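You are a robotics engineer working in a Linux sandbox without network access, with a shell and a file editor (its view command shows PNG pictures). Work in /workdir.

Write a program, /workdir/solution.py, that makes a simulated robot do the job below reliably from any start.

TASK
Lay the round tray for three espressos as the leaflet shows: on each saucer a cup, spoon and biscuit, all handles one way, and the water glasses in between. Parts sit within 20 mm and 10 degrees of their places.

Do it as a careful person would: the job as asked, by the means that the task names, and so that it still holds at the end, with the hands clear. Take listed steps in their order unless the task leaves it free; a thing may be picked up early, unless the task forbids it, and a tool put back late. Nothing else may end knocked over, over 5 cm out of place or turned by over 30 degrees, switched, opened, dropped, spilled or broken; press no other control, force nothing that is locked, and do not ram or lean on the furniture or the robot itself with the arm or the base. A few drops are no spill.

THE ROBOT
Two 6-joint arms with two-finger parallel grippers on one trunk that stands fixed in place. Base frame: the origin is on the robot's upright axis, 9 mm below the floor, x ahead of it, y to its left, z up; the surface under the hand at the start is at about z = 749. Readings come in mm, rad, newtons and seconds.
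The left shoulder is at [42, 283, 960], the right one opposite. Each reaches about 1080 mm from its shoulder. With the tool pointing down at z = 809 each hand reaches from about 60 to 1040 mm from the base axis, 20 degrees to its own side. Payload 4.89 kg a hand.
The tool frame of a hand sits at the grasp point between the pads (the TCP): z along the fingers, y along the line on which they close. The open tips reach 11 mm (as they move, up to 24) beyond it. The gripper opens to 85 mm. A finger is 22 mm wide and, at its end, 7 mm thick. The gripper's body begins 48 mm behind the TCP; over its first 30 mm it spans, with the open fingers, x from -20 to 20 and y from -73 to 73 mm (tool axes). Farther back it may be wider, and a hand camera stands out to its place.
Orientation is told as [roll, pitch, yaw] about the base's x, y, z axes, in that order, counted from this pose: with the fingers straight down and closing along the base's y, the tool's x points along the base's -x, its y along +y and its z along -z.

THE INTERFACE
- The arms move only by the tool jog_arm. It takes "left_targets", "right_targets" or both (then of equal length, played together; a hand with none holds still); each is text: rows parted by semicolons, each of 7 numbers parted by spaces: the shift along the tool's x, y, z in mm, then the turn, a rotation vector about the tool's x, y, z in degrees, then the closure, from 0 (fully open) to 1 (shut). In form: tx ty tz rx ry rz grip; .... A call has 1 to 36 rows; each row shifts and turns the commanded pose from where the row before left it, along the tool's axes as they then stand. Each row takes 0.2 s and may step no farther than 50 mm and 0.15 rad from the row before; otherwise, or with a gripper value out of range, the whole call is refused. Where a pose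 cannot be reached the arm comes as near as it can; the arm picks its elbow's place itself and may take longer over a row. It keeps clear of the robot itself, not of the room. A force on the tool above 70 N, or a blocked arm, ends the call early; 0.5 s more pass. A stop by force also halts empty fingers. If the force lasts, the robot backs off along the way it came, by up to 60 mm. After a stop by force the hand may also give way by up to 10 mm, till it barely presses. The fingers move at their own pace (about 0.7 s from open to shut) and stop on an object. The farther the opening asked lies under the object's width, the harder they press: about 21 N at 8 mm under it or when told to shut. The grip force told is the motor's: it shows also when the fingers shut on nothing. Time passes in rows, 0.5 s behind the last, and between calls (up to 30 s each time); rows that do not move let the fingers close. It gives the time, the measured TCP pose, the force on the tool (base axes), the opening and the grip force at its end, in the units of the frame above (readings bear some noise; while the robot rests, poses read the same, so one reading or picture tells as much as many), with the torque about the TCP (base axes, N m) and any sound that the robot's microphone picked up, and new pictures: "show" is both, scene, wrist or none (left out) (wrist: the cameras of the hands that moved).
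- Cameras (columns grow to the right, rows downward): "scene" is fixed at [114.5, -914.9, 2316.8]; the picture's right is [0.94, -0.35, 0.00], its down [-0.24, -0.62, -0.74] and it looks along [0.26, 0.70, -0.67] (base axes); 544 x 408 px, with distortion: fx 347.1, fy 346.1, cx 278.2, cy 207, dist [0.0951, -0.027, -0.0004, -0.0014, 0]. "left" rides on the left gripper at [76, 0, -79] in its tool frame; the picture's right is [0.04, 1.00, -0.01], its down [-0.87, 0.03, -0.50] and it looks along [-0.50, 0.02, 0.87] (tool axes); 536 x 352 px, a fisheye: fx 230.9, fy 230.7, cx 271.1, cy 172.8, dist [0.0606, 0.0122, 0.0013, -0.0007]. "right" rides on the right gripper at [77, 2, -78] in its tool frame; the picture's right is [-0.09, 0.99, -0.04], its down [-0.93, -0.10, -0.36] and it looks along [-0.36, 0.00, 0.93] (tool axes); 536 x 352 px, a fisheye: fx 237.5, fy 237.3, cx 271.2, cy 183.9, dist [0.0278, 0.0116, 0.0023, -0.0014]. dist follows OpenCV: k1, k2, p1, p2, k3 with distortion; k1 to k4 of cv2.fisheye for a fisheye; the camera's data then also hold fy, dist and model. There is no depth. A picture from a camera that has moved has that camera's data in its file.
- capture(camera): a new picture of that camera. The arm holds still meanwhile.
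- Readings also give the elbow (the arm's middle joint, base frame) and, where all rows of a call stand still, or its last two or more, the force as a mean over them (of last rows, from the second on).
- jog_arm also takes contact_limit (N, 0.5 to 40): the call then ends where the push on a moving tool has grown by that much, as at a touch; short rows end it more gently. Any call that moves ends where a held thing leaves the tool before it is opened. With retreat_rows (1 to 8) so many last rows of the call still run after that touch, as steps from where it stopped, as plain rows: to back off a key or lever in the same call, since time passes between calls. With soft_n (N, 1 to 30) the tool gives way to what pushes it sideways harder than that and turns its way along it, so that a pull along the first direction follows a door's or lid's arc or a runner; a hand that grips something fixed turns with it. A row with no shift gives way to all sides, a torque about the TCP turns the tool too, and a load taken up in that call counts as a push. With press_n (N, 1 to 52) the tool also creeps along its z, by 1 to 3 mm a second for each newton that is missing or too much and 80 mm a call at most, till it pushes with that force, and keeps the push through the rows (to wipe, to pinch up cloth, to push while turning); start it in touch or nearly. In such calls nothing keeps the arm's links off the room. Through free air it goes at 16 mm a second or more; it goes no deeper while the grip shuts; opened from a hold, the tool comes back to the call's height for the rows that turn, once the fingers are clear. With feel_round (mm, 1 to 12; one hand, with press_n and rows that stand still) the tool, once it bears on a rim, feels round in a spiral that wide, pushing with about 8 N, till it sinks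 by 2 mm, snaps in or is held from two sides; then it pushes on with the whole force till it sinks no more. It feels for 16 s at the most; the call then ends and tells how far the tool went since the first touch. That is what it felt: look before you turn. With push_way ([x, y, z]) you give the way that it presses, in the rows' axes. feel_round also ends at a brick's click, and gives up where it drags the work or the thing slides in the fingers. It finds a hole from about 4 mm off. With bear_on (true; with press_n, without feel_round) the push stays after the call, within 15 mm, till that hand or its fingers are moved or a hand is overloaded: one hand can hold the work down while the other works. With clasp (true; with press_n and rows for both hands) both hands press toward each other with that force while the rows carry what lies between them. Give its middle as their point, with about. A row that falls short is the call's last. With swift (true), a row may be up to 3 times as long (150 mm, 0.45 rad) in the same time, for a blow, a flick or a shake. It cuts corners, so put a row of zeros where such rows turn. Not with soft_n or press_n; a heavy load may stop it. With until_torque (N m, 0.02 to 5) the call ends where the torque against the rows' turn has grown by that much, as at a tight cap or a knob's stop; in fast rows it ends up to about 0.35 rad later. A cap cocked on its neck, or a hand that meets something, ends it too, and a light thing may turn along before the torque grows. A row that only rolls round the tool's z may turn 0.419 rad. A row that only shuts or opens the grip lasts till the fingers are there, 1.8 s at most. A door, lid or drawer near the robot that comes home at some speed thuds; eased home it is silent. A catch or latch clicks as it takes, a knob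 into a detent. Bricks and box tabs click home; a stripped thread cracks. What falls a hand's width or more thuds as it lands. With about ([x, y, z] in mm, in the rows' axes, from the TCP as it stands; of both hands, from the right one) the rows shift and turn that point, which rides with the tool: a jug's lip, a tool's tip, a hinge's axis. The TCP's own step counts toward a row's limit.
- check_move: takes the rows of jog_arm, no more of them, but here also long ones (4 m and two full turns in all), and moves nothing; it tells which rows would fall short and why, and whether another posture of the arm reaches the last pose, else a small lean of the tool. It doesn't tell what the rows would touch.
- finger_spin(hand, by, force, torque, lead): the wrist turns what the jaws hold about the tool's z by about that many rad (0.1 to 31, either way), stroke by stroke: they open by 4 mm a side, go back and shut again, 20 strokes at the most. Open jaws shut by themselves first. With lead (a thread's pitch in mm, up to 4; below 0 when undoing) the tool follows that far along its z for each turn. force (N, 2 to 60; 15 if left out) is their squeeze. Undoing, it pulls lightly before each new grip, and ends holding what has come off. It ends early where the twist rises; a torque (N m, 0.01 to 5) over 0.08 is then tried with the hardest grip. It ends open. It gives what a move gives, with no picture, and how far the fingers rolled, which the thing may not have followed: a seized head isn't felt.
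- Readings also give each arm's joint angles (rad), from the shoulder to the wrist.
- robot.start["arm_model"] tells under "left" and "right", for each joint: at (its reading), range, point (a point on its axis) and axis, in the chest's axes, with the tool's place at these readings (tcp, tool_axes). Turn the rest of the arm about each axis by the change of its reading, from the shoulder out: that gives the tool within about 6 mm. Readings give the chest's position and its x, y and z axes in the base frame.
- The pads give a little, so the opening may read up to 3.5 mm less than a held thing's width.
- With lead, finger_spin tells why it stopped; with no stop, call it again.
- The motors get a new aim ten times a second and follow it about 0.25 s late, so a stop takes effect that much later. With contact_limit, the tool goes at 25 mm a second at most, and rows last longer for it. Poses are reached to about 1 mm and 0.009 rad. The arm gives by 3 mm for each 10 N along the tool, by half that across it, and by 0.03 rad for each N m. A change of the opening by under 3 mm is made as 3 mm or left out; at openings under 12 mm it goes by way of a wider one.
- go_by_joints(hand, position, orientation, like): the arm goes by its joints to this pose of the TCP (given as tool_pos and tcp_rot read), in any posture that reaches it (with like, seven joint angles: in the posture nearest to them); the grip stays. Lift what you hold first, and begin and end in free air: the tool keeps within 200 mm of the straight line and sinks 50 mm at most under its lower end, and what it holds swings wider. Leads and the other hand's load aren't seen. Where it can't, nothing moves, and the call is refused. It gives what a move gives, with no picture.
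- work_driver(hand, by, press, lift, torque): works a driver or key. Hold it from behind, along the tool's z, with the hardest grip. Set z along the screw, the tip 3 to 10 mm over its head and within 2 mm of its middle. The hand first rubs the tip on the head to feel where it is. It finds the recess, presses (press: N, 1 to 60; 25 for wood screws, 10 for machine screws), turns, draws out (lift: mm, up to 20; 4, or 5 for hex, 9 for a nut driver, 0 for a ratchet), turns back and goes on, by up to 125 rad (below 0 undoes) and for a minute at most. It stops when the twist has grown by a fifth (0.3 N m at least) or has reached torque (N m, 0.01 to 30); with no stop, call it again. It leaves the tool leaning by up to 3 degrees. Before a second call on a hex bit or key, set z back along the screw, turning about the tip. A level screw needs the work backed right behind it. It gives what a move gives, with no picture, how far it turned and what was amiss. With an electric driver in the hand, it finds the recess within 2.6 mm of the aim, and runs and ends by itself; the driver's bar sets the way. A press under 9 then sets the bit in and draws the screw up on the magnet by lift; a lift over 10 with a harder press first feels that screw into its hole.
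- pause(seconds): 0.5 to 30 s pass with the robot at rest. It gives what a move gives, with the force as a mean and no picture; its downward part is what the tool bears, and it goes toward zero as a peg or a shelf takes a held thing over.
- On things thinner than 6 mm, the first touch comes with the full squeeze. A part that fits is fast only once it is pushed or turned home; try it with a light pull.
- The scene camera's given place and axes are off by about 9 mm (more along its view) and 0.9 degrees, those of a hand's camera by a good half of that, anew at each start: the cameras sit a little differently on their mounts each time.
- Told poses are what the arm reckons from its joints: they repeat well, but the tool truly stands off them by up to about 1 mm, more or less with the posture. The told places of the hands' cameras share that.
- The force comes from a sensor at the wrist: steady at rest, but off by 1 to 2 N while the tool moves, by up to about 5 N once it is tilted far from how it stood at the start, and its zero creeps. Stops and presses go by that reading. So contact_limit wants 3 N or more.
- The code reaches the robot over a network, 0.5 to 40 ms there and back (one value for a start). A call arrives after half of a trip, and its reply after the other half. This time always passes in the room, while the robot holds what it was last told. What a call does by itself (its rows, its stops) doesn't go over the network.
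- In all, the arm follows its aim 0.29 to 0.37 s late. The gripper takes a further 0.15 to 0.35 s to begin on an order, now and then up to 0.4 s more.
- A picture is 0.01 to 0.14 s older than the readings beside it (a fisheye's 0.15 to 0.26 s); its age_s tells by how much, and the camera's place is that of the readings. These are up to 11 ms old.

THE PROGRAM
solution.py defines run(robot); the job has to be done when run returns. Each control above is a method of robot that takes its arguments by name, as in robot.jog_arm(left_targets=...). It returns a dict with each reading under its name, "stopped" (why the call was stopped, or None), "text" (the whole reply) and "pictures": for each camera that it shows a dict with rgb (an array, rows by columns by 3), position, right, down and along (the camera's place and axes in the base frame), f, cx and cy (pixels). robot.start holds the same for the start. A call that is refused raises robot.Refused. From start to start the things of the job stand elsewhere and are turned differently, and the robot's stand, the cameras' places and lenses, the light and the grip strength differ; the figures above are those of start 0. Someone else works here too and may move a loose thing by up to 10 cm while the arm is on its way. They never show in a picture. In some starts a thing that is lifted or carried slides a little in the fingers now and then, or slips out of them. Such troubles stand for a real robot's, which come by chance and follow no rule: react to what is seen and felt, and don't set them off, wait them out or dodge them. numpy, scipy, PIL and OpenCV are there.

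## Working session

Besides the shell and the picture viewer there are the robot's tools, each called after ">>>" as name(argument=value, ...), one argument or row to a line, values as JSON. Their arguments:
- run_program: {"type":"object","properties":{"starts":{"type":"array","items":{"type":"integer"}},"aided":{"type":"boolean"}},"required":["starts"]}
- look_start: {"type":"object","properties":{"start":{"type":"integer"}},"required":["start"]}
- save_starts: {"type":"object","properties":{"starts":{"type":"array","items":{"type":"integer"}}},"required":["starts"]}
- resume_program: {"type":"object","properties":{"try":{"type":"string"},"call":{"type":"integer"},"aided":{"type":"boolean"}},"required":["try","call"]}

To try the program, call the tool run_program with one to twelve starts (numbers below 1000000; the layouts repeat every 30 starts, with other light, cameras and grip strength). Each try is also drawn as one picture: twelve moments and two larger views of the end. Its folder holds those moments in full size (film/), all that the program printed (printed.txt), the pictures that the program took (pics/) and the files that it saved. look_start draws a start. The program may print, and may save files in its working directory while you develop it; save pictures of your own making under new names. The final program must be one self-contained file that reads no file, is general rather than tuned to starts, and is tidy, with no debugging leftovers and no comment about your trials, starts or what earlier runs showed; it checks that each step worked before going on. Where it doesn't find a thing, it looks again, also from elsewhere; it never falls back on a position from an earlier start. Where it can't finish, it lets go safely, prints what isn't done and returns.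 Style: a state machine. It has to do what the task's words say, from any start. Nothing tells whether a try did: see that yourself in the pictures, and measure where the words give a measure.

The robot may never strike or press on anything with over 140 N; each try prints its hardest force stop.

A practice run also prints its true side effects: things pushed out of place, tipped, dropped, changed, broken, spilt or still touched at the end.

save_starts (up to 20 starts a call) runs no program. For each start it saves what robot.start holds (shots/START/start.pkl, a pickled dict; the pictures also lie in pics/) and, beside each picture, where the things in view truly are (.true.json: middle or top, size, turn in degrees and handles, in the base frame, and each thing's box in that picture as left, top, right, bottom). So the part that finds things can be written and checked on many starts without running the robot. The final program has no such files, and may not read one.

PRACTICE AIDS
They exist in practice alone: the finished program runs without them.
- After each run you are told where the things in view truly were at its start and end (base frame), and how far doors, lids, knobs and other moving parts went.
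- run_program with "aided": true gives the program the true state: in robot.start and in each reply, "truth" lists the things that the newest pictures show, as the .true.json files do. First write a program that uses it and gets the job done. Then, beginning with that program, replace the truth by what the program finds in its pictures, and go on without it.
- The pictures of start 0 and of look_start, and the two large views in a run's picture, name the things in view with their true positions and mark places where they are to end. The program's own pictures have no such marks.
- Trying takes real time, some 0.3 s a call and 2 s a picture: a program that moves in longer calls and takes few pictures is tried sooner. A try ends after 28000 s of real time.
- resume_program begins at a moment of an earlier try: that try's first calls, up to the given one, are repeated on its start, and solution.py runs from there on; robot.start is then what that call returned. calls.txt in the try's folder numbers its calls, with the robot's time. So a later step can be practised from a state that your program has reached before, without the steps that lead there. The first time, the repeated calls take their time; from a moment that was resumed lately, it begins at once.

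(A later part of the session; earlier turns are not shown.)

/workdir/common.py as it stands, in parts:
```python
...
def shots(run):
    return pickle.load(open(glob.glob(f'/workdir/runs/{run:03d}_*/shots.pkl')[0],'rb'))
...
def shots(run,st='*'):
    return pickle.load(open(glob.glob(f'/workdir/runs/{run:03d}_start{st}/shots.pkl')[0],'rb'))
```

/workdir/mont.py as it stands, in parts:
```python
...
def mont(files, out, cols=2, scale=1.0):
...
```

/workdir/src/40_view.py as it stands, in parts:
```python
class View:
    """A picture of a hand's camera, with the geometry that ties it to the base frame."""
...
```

View /workdir/v/a.png

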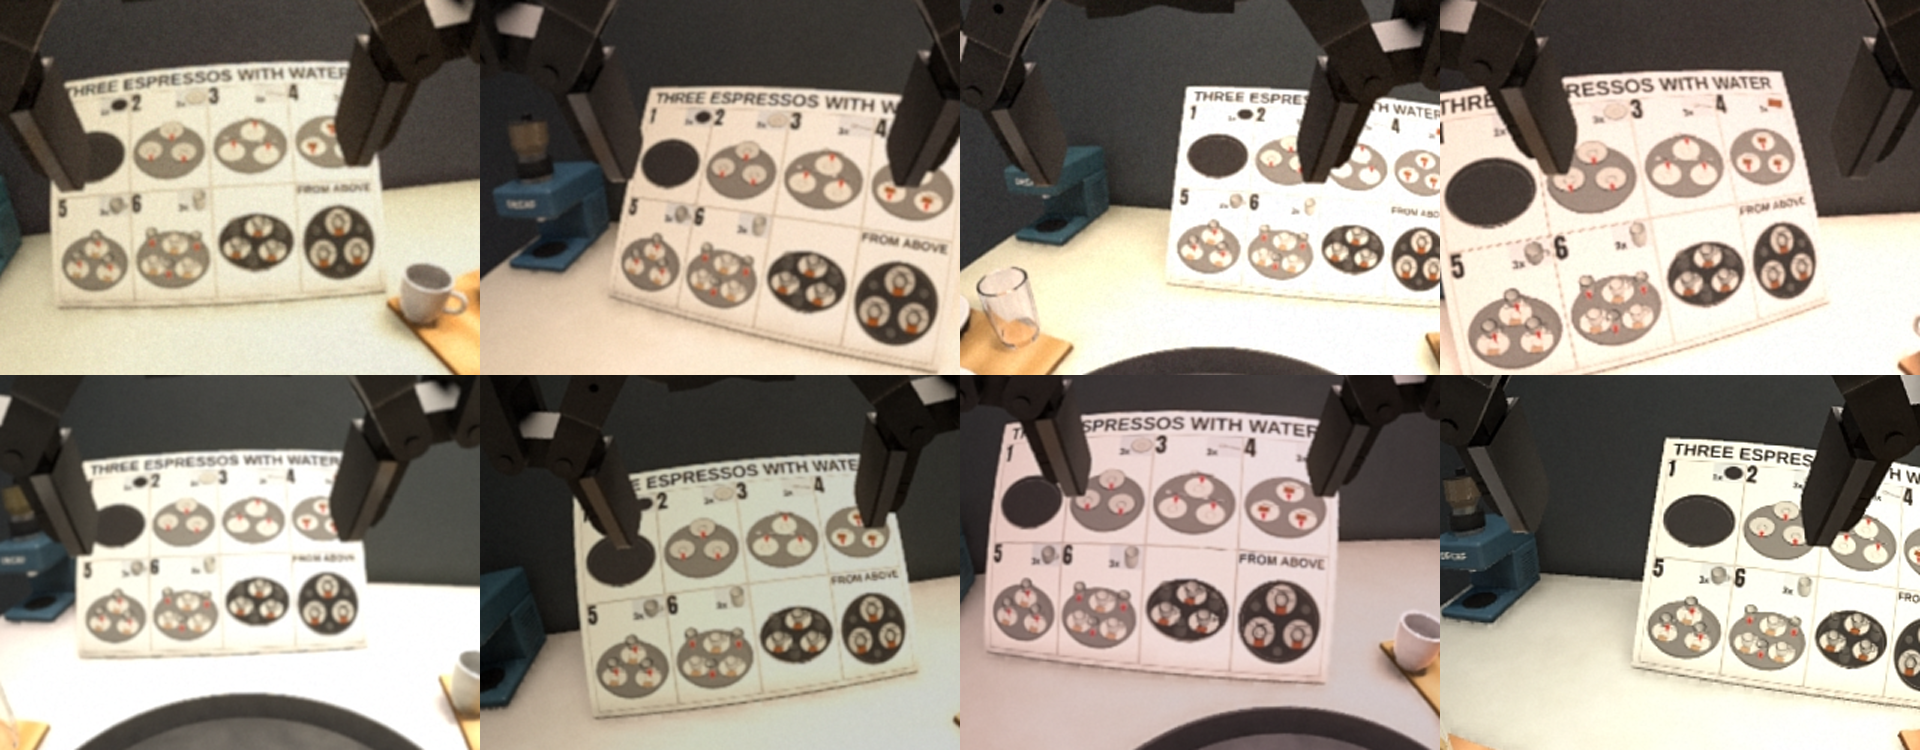

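```bash
cd /workdir && ls -la . src && cat src/10_head.py src/20_arm.py src/30_gripper.py
```

```text
.:
total 68
drwxr-xr-x  8 agent agent 4096 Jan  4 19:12 .
drwxr-xr-x 22 root  root  4096 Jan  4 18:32 ..
-rw-r--r--  1 agent agent 2636 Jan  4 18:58 base.py
-rw-r--r--  1 agent agent 1834 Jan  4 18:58 common.py
-rw-r--r--  1 agent agent 1172 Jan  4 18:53 kin.py
-rw-r--r--  1 agent agent  683 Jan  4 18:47 mont.py
drwxr-xr-x  2 agent agent 4096 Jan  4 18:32 pics
drwxr-xr-x 17 agent agent 4096 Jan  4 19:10 runs
drwxr-xr-x 32 agent agent 4096 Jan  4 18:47 shots
-rw-r--r--  1 agent agent 8671 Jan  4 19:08 solution.py
drwxr-xr-x  2 agent agent 4096 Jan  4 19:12 src
drwxr-xr-x  3 agent agent 4096 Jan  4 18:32 start0
-rw-r--r--  1 agent agent 1693 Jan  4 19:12 t1.py
drwxr-xr-x  2 agent agent 4096 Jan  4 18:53 v

src:
total 36
drwxr-xr-x 2 agent agent 4096 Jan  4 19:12 .
drwxr-xr-x 8 agent agent 4096 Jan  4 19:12 ..
-rw-r--r-- 1 agent agent  998 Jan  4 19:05 10_head.py
-rw-r--r-- 1 agent agent 3622 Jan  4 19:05 20_arm.py
-rw-r--r-- 1 agent agent 1303 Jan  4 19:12 30_gripper.py
-rw-r--r-- 1 agent agent 4152 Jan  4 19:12 40_view.py
-rw-r--r-- 1 agent agent 3320 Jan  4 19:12 50_tray.py
-rw-r--r-- 1 agent agent 4051 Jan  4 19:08 dev_survey.py
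import cv2
import numpy as np
from scipy.optimize import least_squares
from scipy.spatial.transform import Rotation

UP = np.array([0.0, 0.0, 1.0])
TOOL_DOWN = np.diag([-1.0, 1.0, -1.0])
FULL_OPENING = 85.0


class Trouble(Exception):
    """A step did not go as planned."""


def wrap(angle, period=2 * np.pi):
    return (angle + period / 2) % period - period / 2


def heading(angle):
    """Level unit vector(s) at an angle from the base's x."""
    angle = np.asarray(angle, float)
    return np.stack([np.cos(angle), np.sin(angle), np.zeros_like(angle)], -1)


def turn(rotvec):
    return Rotation.from_rotvec(rotvec).as_matrix()


def yawed(angle):
    return turn(np.multiply.outer(angle, UP))


def rotvec_of(matrix):
    return Rotation.from_matrix(matrix).as_rotvec()


def length(vectors):
    return np.linalg.norm(vectors, axis=-1)


def dot(a, b):
    return np.sum(a * b, -1)


def combinations(*ranges):
    return [axis.ravel() for axis in np.meshgrid(*ranges, indexing="ij")]


class Arm:
    """Closed-form kinematics of one arm with its elbow up, worked out as for the right one."""

    ROLL_LIMIT = 2.9

    def __init__(self, model, chest):
        points = np.array(model["point"]) + chest
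        self.base = points[0]
        self.mirror = np.array([1.0, -np.sign(self.base[1]), 1.0])
        across = np.array(model["axis"][1])
        offsets = (points - self.base) @ across
        flat = points - np.outer(offsets, across)
        self.upper = length(flat[3] - flat[1])
        self.fore = length(flat[4] - flat[3])
        self.offset = abs(offsets[5])
        self.wrist = abs((points[6] - points[5]) @ model["axis"][5])
        self.tool = abs((model["tcp"] + chest - points[5]) @ model["axis"][6])

    def solve(self, position, axes):
        """For tool poses: reach to spare, the last joint's angle, the way out and the links' ends."""
        base = self.base * self.mirror
        x, z = axes[..., 0] * self.mirror, axes[..., 2] * self.mirror
        centre = position * self.mirror - self.tool * z
        away = centre - base
        pan = np.arctan2(away[..., 1], away[..., 0]) - np.arcsin(self.offset / length(away[..., :2]))
        out, across = heading(pan), heading(pan + np.pi / 2)
        link = np.cross(z, across)
        link /= length(link)[..., None]
        knuckle = centre - self.wrist * link
        cuff = knuckle - self.offset * across
        span = length(cuff - base)
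        lift = np.arccos(np.clip((self.upper ** 2 + span ** 2 - self.fore ** 2) / (2 * self.upper * span), -1, 1))
        rise = np.arcsin((cuff - base)[..., 2] / span) + lift
        elbow = base + self.upper * (out * np.cos(rise)[..., None] + UP * np.sin(rise)[..., None])
        roll = np.arctan2(dot(x, np.cross(link, z)), -dot(x, link))
        joints = np.stack([elbow, cuff, knuckle, centre], -2) * self.mirror
        return self.upper + self.fore - span, roll, out * self.mirror, joints

    def reaches(self, position, axes, spare=4.0):
        slack, roll, _, _ = self.solve(position, axes)
        return (slack >= spare) & (np.abs(roll) <= self.ROLL_LIMIT)

    def route(self, start, goal, level=False, count=60):
        """Poses from start to goal within the joints' ranges; with level, a load does not tilt."""
        share = np.linspace(0, 1, count)[:, None]
        leans, spins = [], []
        for _, axes in (start, goal):
            normal = np.cross(-UP, axes[:, 2])
            lean = normal * np.arccos(np.clip(-axes[2, 2], -1, 1)) / max(length(normal), 1e-9)
            leans.append(lean)
            spins.append(rotvec_of(turn(-lean) @ axes @ TOOL_DOWN)[2])
        best = None
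        for whole in (0, -2 * np.pi, 2 * np.pi):
            sweep = wrap(spins[1] - spins[0]) + whole
            swept = yawed(share[:, 0] * sweep)
            if level:
                lean = np.einsum("nij,nj->ni", swept, leans[0] + share * (yawed(-sweep) @ leans[1] - leans[0]))
            else:
                lean = leans[0] + share * (leans[1] - leans[0])
            axes = turn(lean) @ swept @ yawed(spins[0]) @ TOOL_DOWN
            positions = start[0] + share * (goal[0] - start[0])
            slack = self.solve(positions, axes)[0]
            wanted = np.minimum(np.linspace(slack[0], slack[-1], count), 20.0)
            for _ in range(6):
                slack, roll, out, _ = self.solve(positions, axes)
                positions = positions - out * np.maximum(wanted - slack, 0)[:, None]
            jump = np.abs(np.diff(roll)).max()
            if best is None or jump < best[0]:
                best = jump, positions, axes
        return best[1:]


def tip_depth(opening):
    """How far the finger tips stand out beyond the TCP."""
    return np.sqrt(57.5 ** 2 - (opening / 2 - 5.7) ** 2) - 33.4


def gripper_parts(opening):
    """Points on the surface of each convex part of the gripper, in the tool's frame."""
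    y, z = opening / 2, tip_depth(opening)
    crank_y, crank_z = 56 + 0.09 * opening, -64 - 0.28 * opening
    outlines = [
        (11, [(y, z), (y + 7.5, z), (y + 11.5, z - 14), (y + 15, z - 38), (y, z - 38)]),
        (14, [(y + 2, z - 38), (y + 15, z - 38), (y + 31, z - 46), (y + 31, z - 58), (y + 2, z - 50)]),
        (20, [(y + 3, z - 39), (y + 14, z - 42), (y + 14, z - 50), (20, -82), (8, -73)]),
        (14, [(y + 20, z - 48), (y + 31, z - 47), (crank_y + 7, crank_z + 7), (crank_y + 7, crank_z - 7), (30, -88)]),
        (38, [(0, -64), (38, -72), (42, -145), (0, -145)]),
    ]
    parts = []
    for half_width, corners in outlines:
        corners = np.array(corners)
        edge = np.concatenate([np.linspace(a, b, int(length(b - a) / (0.6 * half_width)) + 1, endpoint=False)
                               for a, b in zip(corners, np.roll(corners, -1, 0))])
        part = np.concatenate([np.insert(edge, 0, x, 1) for x in (-half_width, 0, half_width)])
        parts += [part, part * [1, -1, 1]]
    return parts
```

```bash
cd /workdir && cat src/40_view.py src/50_tray.py src/dev_survey.py t1.py common.py mont.py
```

```text
class View:
    """A picture of a hand's camera, with the geometry that ties it to the base frame."""

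    WIDEST = np.radians(59)

    def __init__(self, picture, tool_position, tool_axes, opening, mount):
        self.rgb = picture["rgb"].astype(np.float32)
        self.focal = np.array([picture["f"], picture["fy"]])
        self.middle = np.array([picture["cx"], picture["cy"]])
        self.bend = np.append(np.array(picture["dist"])[3::-1], 1.0)
        told_axes = np.stack([picture["right"], picture["down"], picture["along"]], 1)
        self.told = np.array(picture["position"], float), turn(rotvec_of(told_axes))
        self.remount(mount)
        hidden = np.zeros(self.rgb.shape[:2], np.uint8)
        for part in gripper_parts(opening):
            pixels = self.project(tool_position + part @ tool_axes.T)
            cv2.fillConvexPoly(hidden, cv2.convexHull(pixels.astype(np.int32)), 1)
        hidden = cv2.dilate(hidden, cv2.getStructuringElement(cv2.MORPH_ELLIPSE, (13, 13)))
        rows, columns = np.indices(hidden.shape)
        off_axis = length((np.stack([columns, rows], -1) - self.middle) / self.focal)
        in_lens = off_axis < self.WIDEST * np.polyval(self.bend, self.WIDEST ** 2)
        clear = (in_lens & (hidden == 0))[3:-3, 3:-3]
        self.clear = np.pad(clear, 3).astype(np.float32)

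    def remount(self, mount):
        """Correct the told place by a shift and a turn, both in the camera's own axes."""
        position, axes = self.told
        self.position = position + axes @ mount[:3]
        self.axes = axes @ turn(mount[3:])

    def project(self, points):
        local = (points - self.position) @ self.axes
        radius = np.hypot(local[..., 0], local[..., 1]) + 1e-9
        angle = np.minimum(np.arctan2(radius, local[..., 2]), 1.5)
        scale = angle * np.polyval(self.bend, angle ** 2) / radius
        return local[..., :2] * scale[..., None] * self.focal + self.middle

    def cast(self, pixels, height):
        """Where the rays through these pixels meet a level plane."""
        flat = (pixels - self.middle) / self.focal
        radius = angle = length(flat) + 1e-9
        for _ in range(10):
            angle = radius / np.polyval(self.bend, angle ** 2)
        rays = np.column_stack([flat * (np.sin(angle) / radius)[:, None], np.cos(angle)]) @ self.axes.T
        return self.position + rays * ((height - self.position[2]) / rays[:, 2])[:, None]

    def sample(self, points):
        """The colours at a grid of points, and which of them are in plain sight."""
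        pixels = self.project(points).astype(np.float32)
        colours = cv2.remap(self.rgb, pixels, None, cv2.INTER_CUBIC, borderMode=cv2.BORDER_REPLICATE)
        return np.maximum(colours, 0), cv2.remap(self.clear, pixels, None, cv2.INTER_NEAREST)


def level_grid(centre, half_x, half_y, step):
    """Points on a level plane; rows go along x and columns along y."""
    xs, ys = (step * np.arange(-int(half / step), int(half / step) + 1) for half in (half_x, half_y))
    return centre + np.stack(np.meshgrid(xs, ys, [0.0], indexing="ij"), -1)[:, :, 0]


def slopes(image, blur=1.0):
    """An image's change per pixel along its rows' and its columns' index."""
    image = cv2.GaussianBlur(image, (0, 0), blur)
    return cv2.Sobel(image, -1, 0, 1, scale=0.125), cv2.Sobel(image, -1, 1, 0, scale=0.125)


def rim_pixels(view, centre, radius, window, contrast, count=120):
    """Pixels of the steepest outward rise of contrast(colours) near a level circle."""
    spokes = heading(np.linspace(0, 2 * np.pi, count, endpoint=False))
    radii = radius + np.arange(-window - 4, window + 4, 0.25)
    colours, clear = view.sample(centre + spokes[:, None] * radii[:, None])
    rise = np.gradient(cv2.GaussianBlur(contrast(colours), (25, 1), 4), axis=1)[:, 16:-16]
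    best, strength = rise.argmax(1), rise.max(1)
    good = clear.all(1) & (best > 0) & (best < rise.shape[1] - 1)
    if good.any():
        good &= strength > 0.35 * np.percentile(strength[good], 75)
    return view.project(centre + spokes * radii[best + 16, None])[good]


def lightness(colours):
    return np.sqrt(colours.mean(-1) + 5)


def find_tray(view, around):
    """The middle and the radius of the large dark disc near a point, or None."""
    step = 4.0
    grid = level_grid(around, 400, 600, step)
    colours, clear = view.sample(grid)
    along_x, along_y = slopes(np.log(colours.mean(-1) + 10))
    weight = clear / (np.hypot(along_x, along_y) + 0.03)
    best, found = 0.4, None
    for radius in np.arange(0.82, 1.19, 0.015) * TRAY_RADIUS:
        offsets = level_grid(np.zeros(3), radius + 10, radius + 10, step)
        ring = np.exp(-0.5 * ((length(offsets) - radius) / (0.6 * step)) ** 2)
        ring = (offsets * (ring / ring.sum() / radius)[..., None]).astype(np.float32)
        score = sum(cv2.filter2D(slope * weight, -1, ring[..., axis], borderType=cv2.BORDER_CONSTANT)
                    for axis, slope in enumerate((along_x, along_y)))
        if score.max() > best:
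            best, found = score.max(), (grid.reshape(-1, 3)[score.argmax()], radius)
    return found


def calibrate(views, centre, radius):
    """Fit the camera's mount and the tray's rim to views of the rim from several sides."""
    values = np.concatenate([np.zeros(6), centre, [radius, 0.0]])
    expected = np.array([4, 4, 4, 0.008, 0.008, 0.008])

    def misfit(values):
        errors = []
        for view, pixels in zip(views, edges):
            view.remount(values[:6])
            points = view.cast(pixels, values[8])
            pixel_size = length(points - view.position) / view.focal[0]
            errors.append((length(points - values[6:9]) - values[9]) / pixel_size - values[10])
        return np.concatenate(errors)

    for window in (25, 8, 4):
        edges = [rim_pixels(view, values[6:9], values[9], window, lightness) for view in views]
        if sum(len(pixels) > 40 for pixels in edges) < len(views) - 1:
            raise Trouble("the tray's rim is not in sight")
        values = least_squares(lambda v: np.concatenate([misfit(v), 0.5 * v[:6] / expected, v[10:]]),
                               values, loss="soft_l1", f_scale=0.3, x_scale="jac").x
        errors = np.abs(misfit(values))
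    calibrate.dbg = np.percentile(errors, [50, 85]), values[10]
    if np.median(errors) > 1.0:
        raise Trouble("the views of the tray disagree")
    return values[:6], values[6:9], values[9]


def table_heading(views, tray_foot):
    """The angle from the base's x to the table's depth, from the table's front edge."""
    step = 2.0
    grid = level_grid(tray_foot - [220, 0, 0], 300, 420, step)
    angles = np.radians(np.arange(-40, 40, 0.2))
    total = np.zeros(len(angles))
    for view in views:
        colours, clear = view.sample(grid)
        along_x, along_y = slopes(np.log(colours.mean(-1) + 10))
        size = np.hypot(along_x, along_y)
        edge = (clear > 0) & (size > 0.015)
        points, ways = (grid - tray_foot)[edge], np.arctan2(along_y, along_x)[edge]
        weights = np.sqrt(size[edge])
        for index, angle in enumerate(angles):
            depth = -points @ heading(angle)
            fits = (np.abs(wrap(ways - angle)) < 0.15) & (depth > 0.5 * TRAY_RADIUS)
            lines = np.bincount((depth[fits] / step).astype(int), weights[fits], minlength=3)
            total[index] += np.convolve(lines, [1, 2, 1]).max()
    table_heading.dbg = total.max()
    return angles[total.argmax()]


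import pickle
class Hand:
    def __init__(self, robot, side):
        self.robot, self.side = robot, side
        self.arm = Arm(robot.start["arm_model"][side], np.array(robot.start["chest position"]))
        self.reading = robot.start
        self.position, self.axes = self.measured()
        self.opening = FULL_OPENING
        picture = robot.start["pictures"][side]
        self.eye = (np.array(picture["position"]) - self.position) @ self.axes
    def measured(self):
        axes = Rotation.from_euler("xyz", self.reading[self.side + "_tcp_rot"]).as_matrix() @ TOOL_DOWN
        return np.array(self.reading[self.side + "_tool_pos"], float), axes
    def play(self, positions, axes, **options):
        rows = []
        for position, frame in zip(positions, axes):
            rows.append([*(position - self.position) @ self.axes, *np.degrees(rotvec_of(self.axes.T @ frame)), 1 - self.opening / FULL_OPENING])
            self.position, self.axes = position, frame
        for first in range(0, len(rows), 36):
            text = "; ".join(" ".join(f"{value:.4f}" for value in row) for row in rows[first:first + 36])
            self.reading = self.robot.jog_arm(**{self.side + "_targets": text}, **options)
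        p, R = self.measured()
        if length(p - self.position) > 3 or self.reading['stopped']:
            print('SHORT', self.side, p - self.position, self.reading['text'])
            self.position, self.axes = p, R
    def travel(self, position, axes):
        start, goal = (self.position, self.axes), (np.array(position,float), axes)
        P, A = self.arm.route(start, goal)
        n = int(59 * max(length(np.diff(P, axis=0)).max() / 46, length(rotvec_of(A[1:] @ A[:-1].transpose(0, 2, 1))).max() / .14)) + 2
        P, A = self.arm.route(start, goal, count=n)
        self.play(list(P[1:])+[P[-1]]*2, list(A[1:])+[A[-1]]*2)
    def view_pose(self, target, distance, lean=(0, 0), roll=None):
        a, b, spin = combinations(np.radians(np.arange(-45, 46, 5)), np.radians(np.arange(-45, 46, 5)), np.radians(np.arange(0, 360, 10)))
        tilt = turn(np.stack([b, -a, 0 * a], -1))
        axes = tilt @ yawed(spin) @ turn([0, np.radians(16), 0]) @ TOOL_DOWN
        positions = target + distance * tilt[:, :, 2] - axes @ self.eye
        rolls = self.arm.solve(positions, axes)[1]
        now = self.arm.solve(self.position, self.axes)[1]
        cost = np.hypot(a - lean[0], b - lean[1]) + (0.04 * np.abs(rolls - now) if roll is None else np.abs(rolls - roll))
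        best = np.argmin(np.where(self.arm.reaches(positions, axes, 15), cost, np.inf))
        return positions[best], axes[best]

def run(robot):
    shots=[]
    H={s:Hand(robot,s) for s in ('left','right')}
    T=robot.start['truth']
    mean=lambda *n:np.mean([t['centre'] for t in T if any(k in t['name'] for k in n)],0)
    def cap(h,tag):
        r=robot.capture(camera=h.side)
        shots.append(dict(tag=tag,cam=h.side,pic=r['pictures'][h.side],truth=r.get('truth'),pose=h.measured(),cmd=(h.position,h.axes),opening=h.opening))
    def look(h,tag,*a,**k):
        h.travel(*h.view_pose(*a,**k)); cap(h,tag)
    L,R=H['left'],H['right']
    R.travel([500,-560,1060],TOOL_DOWN)
    look(L,'over',np.array([800,100,750.]),480,roll=0)
    c=mean('tray')
    for h in (L,R):
        sg=h.arm.mirror[1]
        for roll,lean in [(0,(.5,0)),(-1.4,(0,0)),(0,(-.1,0.1*sg)),(1.4,(0,.3*sg)),(2.7,(0.1,0))]:
            look(h,'cal',c-[0,60*sg,0],340,lean=lean,roll=roll)
        if h is L:
            for lean in (.17,-.17): look(h,'saucer',mean('saucer','saucer'),300,lean=(0,lean))
            ax=turn([0,-.6,0])@TOOL_DOWN; p=np.array([880,c[1]*1.3+40,1000.])
            while not h.arm.reaches(p,ax,15): p=p+[-5,5,0]
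            h.travel(p,ax); cap(h,'leaflet')
            L.travel([500,560,1060],TOOL_DOWN)
        else:
            for lean in (.17,-.17): look(h,'cup',mean('cup')-[30,0,0],240,lean=(0,lean))
            for lean in (-.17,.17): look(h,'spoon',mean('spoon','biscuit'),230,lean=(0,lean))
    pickle.dump(shots,open('shots.pkl','wb'))
import pickle,glob,time,sys
from mont import mont
TRAY_RADIUS=175.
for f in ['10_head','20_arm','30_gripper','40_view','50_tray']: exec(open(f'src/{f}.py').read())
np.set_printoptions(precision=2,suppress=True,linewidth=200)
ims=[]
for f in sorted(glob.glob('runs/009*/shots.pkl')+glob.glob('runs/010*/shots.pkl')):
    S=pickle.load(open(f,'rb'))
    V=lambda s,m=np.zeros(6):View(s['pic'],*s['pose'],s['opening'],m)
    T={(t['name'],tuple(t['centre'])):t for s in S for t in s['truth']}.values()
    tr=[t for t in T if 'tray' in t['name']][0]; tc=np.array(tr['centre'][:2]+[tr['foot_top_z'][1]])
    t=time.time(); c,r=find_tray(V(S[0]),np.array([800,0,770.])); print(f,c-tc,r-tr['size'][0]/2,[ (t['yaw'],t['size']) for t in T if 'board' in t['name']])
    for h in ['left','right']:
        vs=[V(s) for s in S if s['tag']=='cal' and s['cam']==h]
        m,c2,r2=calibrate(vs,c,r)
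        print('  ',h,m[:3],np.degrees(m[3:]),'err',c2-tc,round(r2-tr['size'][0]/2,1),calibrate.dbg,'table',np.degrees(table_heading(vs,c2-[0,0,26])).round(1),table_heading.dbg.round(),round(time.time()-t,1))
        v=vs[3]; im=v.rgb.copy(); im[v.clear==0]+=[0,0,80]; ims.append(im.clip(0,255)[...,::-1].astype(np.uint8))
mont(ims[:6],'v/a.png',3,1)
S=pickle.load(open('runs/009_start30/shots.pkl','rb'))
c,r=find_tray(V(S[0]),np.array([800,0,770.]))
vs=[V(s) for s in S if s['tag']=='cal' and s['cam']=='right']
m,c2,r2=calibrate(vs,c,r)
o=[]
for v in vs:
    P=c2+heading(np.linspace(0,2*np.pi,1600))[None]*(r2+np.arange(-24,12,.3))[:,None,None]
    im,cl=v.sample(P); im[80,::4]=[255,0,0]; o.append(im.clip(0,255)[...,::-1].astype(np.uint8))
mont([np.concatenate(o),cv2.imread('v/a.png')],'v/a.png',1,1)
import json, pickle, numpy as np
def truth(s):
    T={}
    for c in ['scene','left','right']:
        j=json.load(open(f'/workdir/shots/{s}/pics/000_{c}.true.json'))
        for t in j['things']:
            T[(t['name'],tuple(t['centre']))]=t
    return list(T.values())
def start(s): return pickle.load(open(f'/workdir/shots/{s}/start.pkl','rb'))
import cv2, glob
class Cam:
    def __init__(s,p):
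        s.p=np.array(p['position'],float); R=np.stack([p['right'],p['down'],p['along']],1).astype(float)
        u,_,vt=np.linalg.svd(R); s.R=u@vt
        s.f=np.array([p['f'],p['fy']]); s.c=np.array([p['cx'],p['cy']]); s.k=np.array(p['dist']); s.rgb=p['rgb']
    def proj(s,P):
        q=(np.asarray(P,float)-s.p)@s.R
        r=np.hypot(q[...,0],q[...,1])+1e-12; t=np.arctan2(r,q[...,2]); k=s.k; t2=t*t
        d=t*(1+t2*(k[0]+t2*(k[1]+t2*(k[2]+t2*k[3]))))
        return q[...,:2]*(d/r)[...,None]*s.f+s.c
    def ray(s,uv):
        m=(np.asarray(uv,float)-s.c)/s.f; d=np.linalg.norm(m,axis=-1)+1e-12; t=d.copy(); k=s.k
        for _ in range(20):
            t2=t*t; t=d/(1+t2*(k[0]+t2*(k[1]+t2*(k[2]+t2*k[3]))))
        return np.concatenate([m*(np.sin(t)/d)[...,None],np.cos(t)[...,None]],-1)@s.R.T
    def sample(s,P,interp=cv2.INTER_CUBIC):
        uv=s.proj(P).astype(np.float32)
        return cv2.remap(s.rgb,uv[...,0],uv[...,1],interp)
def tri(cams,uvs):
    A=np.zeros((3,3));b=np.zeros(3)
    for c,uv in zip(cams,uvs):
        d=c.ray(uv); M=np.eye(3)-np.outer(d,d); A+=M; b+=M@c.p
    return np.linalg.solve(A,b)
def shots(run):
    return pickle.load(open(glob.glob(f'/workdir/runs/{run:03d}_*/shots.pkl')[0],'rb'))
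np.set_printoptions(precision=2,suppress=True,linewidth=200)
from mont import mont
def shots(run,st='*'):
    return pickle.load(open(glob.glob(f'/workdir/runs/{run:03d}_start{st}/shots.pkl')[0],'rb'))
import cv2, sys, numpy as np
def mont(files, out, cols=2, scale=1.0):
    ims=[cv2.imread(f) if isinstance(f,str) else f for f in files]
    ims=[cv2.resize(i,None,fx=scale,fy=scale,interpolation=cv2.INTER_CUBIC if scale>1 else cv2.INTER_AREA) for i in ims]
    h=max(i.shape[0] for i in ims); w=max(i.shape[1] for i in ims)
    rows=(len(ims)+cols-1)//cols
    M=np.zeros((rows*h,cols*w,3),np.uint8)
    for k,i in enumerate(ims):
        if i.ndim==2: i=cv2.cvtColor(i,cv2.COLOR_GRAY2BGR)
        M[k//cols*h:k//cols*h+i.shape[0],k%cols*w:k%cols*w+i.shape[1]]=i
    cv2.imwrite(out,M)
if __name__=='__main__':
    mont(sys.argv[4:],sys.argv[1],int(sys.argv[2]),float(sys.argv[3]))
```

```bash
cd /workdir && cat > t1b.py <<'E'
import pickle,glob,time,sys
from mont import mont
TRAY_RADIUS=175.
for f in ['10_head','20_arm','30_gripper','40_view','50_tray']: exec(open(f'src/{f}.py').read())
np.set_printoptions(precision=2,suppress=True,linewidth=200)
V=lambda s,m=np.zeros(6):View(s['pic'],*s['pose'],s['opening'],m)
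ims=[]
for f in ['runs/009_start30/shots.pkl','runs/010_start58/shots.pkl']:
    S=pickle.load(open(f,'rb'))
    for s in [s for s in S if s['tag']=='cal'][5:8]:
        v=V(s); im=v.rgb.copy(); im[v.clear==0]+=[0,0,80]; ims.append(im.clip(0,255)[...,::-1].astype(np.uint8))
mont(ims,'v/a.png',3,1)
for t in S[3]['truth']: print(t)
E
python t1b.py
```

```text
{'name': 'round bar tray', 'centre': [780.0, 16.0, 749.0], 'size': [359.0, 359.0, 26.0], 'yaw': -112.0, 'tilt': 0, 'foot_top_z': [735.0, 762.0]}
{'name': 'small saucer', 'centre': [744.0, 435.0, 756.0], 'size': [129.0, 129.0, 19.0], 'yaw': 116.0, 'tilt': 0, 'foot_top_z': [746.0, 765.0]}
{'name': 'demitasse cup', 'centre': [995.0, -233.0, 773.0], 'size': [84.0, 59.0, 56.0], 'yaw': 26.0, 'tilt': 0, 'foot_top_z': [745.0, 801.0]}
{'name': 'demitasse spoon', 'centre': [722.0, -260.0, 757.0], 'size': [101.0, 21.0, 10.0], 'yaw': 89.0, 'tilt': 1, 'foot_top_z': [751.0, 763.0]}
{'name': 'wrapped ginger biscuit', 'centre': [719.0, -385.0, 758.0], 'size': [45.0, 38.0, 9.0], 'yaw': 89.0, 'tilt': 0, 'foot_top_z': [753.0, 763.0]}
{'name': 'small water glass', 'centre': [881.0, -217.0, 783.0], 'size': [56.0, 54.0, 77.0], 'yaw': 67.0, 'tilt': 0, 'foot_top_z': [745.0, 821.0]}
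{'name': 'small saucer', 'centre': [831.0, 288.0, 756.0], 'size': [129.0, 129.0, 19.0], 'yaw': -54.0, 'tilt': 0, 'foot_top_z': [746.0, 765.0]}
{'name': 'demitasse cup', 'centre': [971.0, -317.0, 773.0], 'size': [84.0, 59.0, 56.0], 'yaw': 42.0, 'tilt': 0, 'foot_top_z': [745.0, 801.0]}
{'name': 'demitasse spoon', 'centre': [754.0, -259.0, 757.0], 'size': [101.0, 21.0, 10.0], 'yaw': 88.0, 'tilt': 1, 'foot_top_z': [752.0, 763.0]}
{'name': 'wrapped ginger biscuit', 'centre': [779.0, -386.0, 758.0], 'size': [45.0, 38.0, 9.0], 'yaw': 178.0, 'tilt': 0, 'foot_top_z': [753.0, 763.0]}
{'name': 'small water glass', 'centre': [874.0, -306.0, 783.0], 'size': [56.0, 54.0, 77.0], 'yaw': -141.0, 'tilt': 0, 'foot_top_z': [745.0, 821.0]}
{'name': 'small saucer', 'centre': [944.0, 390.0, 756.0], 'size': [129.0, 129.0, 19.0], 'yaw': -115.0, 'tilt': 0, 'foot_top_z': [746.0, 765.0]}
{'name': 'demitasse cup', 'centre': [965.0, -393.0, 773.0], 'size': [84.0, 59.0, 56.0], 'yaw': 155.0, 'tilt': 0, 'foot_top_z': [745.0, 801.0]}
{'name': 'demitasse spoon', 'centre': [810.0, -262.0, 757.0], 'size': [101.0, 21.0, 10.0], 'yaw': 66.0, 'tilt': 1, 'foot_top_z': [752.0, 763.0]}
{'name': 'wrapped ginger biscuit', 'centre': [838.0, -388.0, 758.0], 'size': [45.0, 38.0, 9.0], 'yaw': 89.0, 'tilt': 0, 'foot_top_z': [753.0, 763.0]}
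{'name': 'small water glass', 'centre': [937.0, 279.0, 784.0], 'size': [56.0, 54.0, 77.0], 'yaw': 173.0, 'tilt': 0, 'foot_top_z': [746.0, 823.0]}
```

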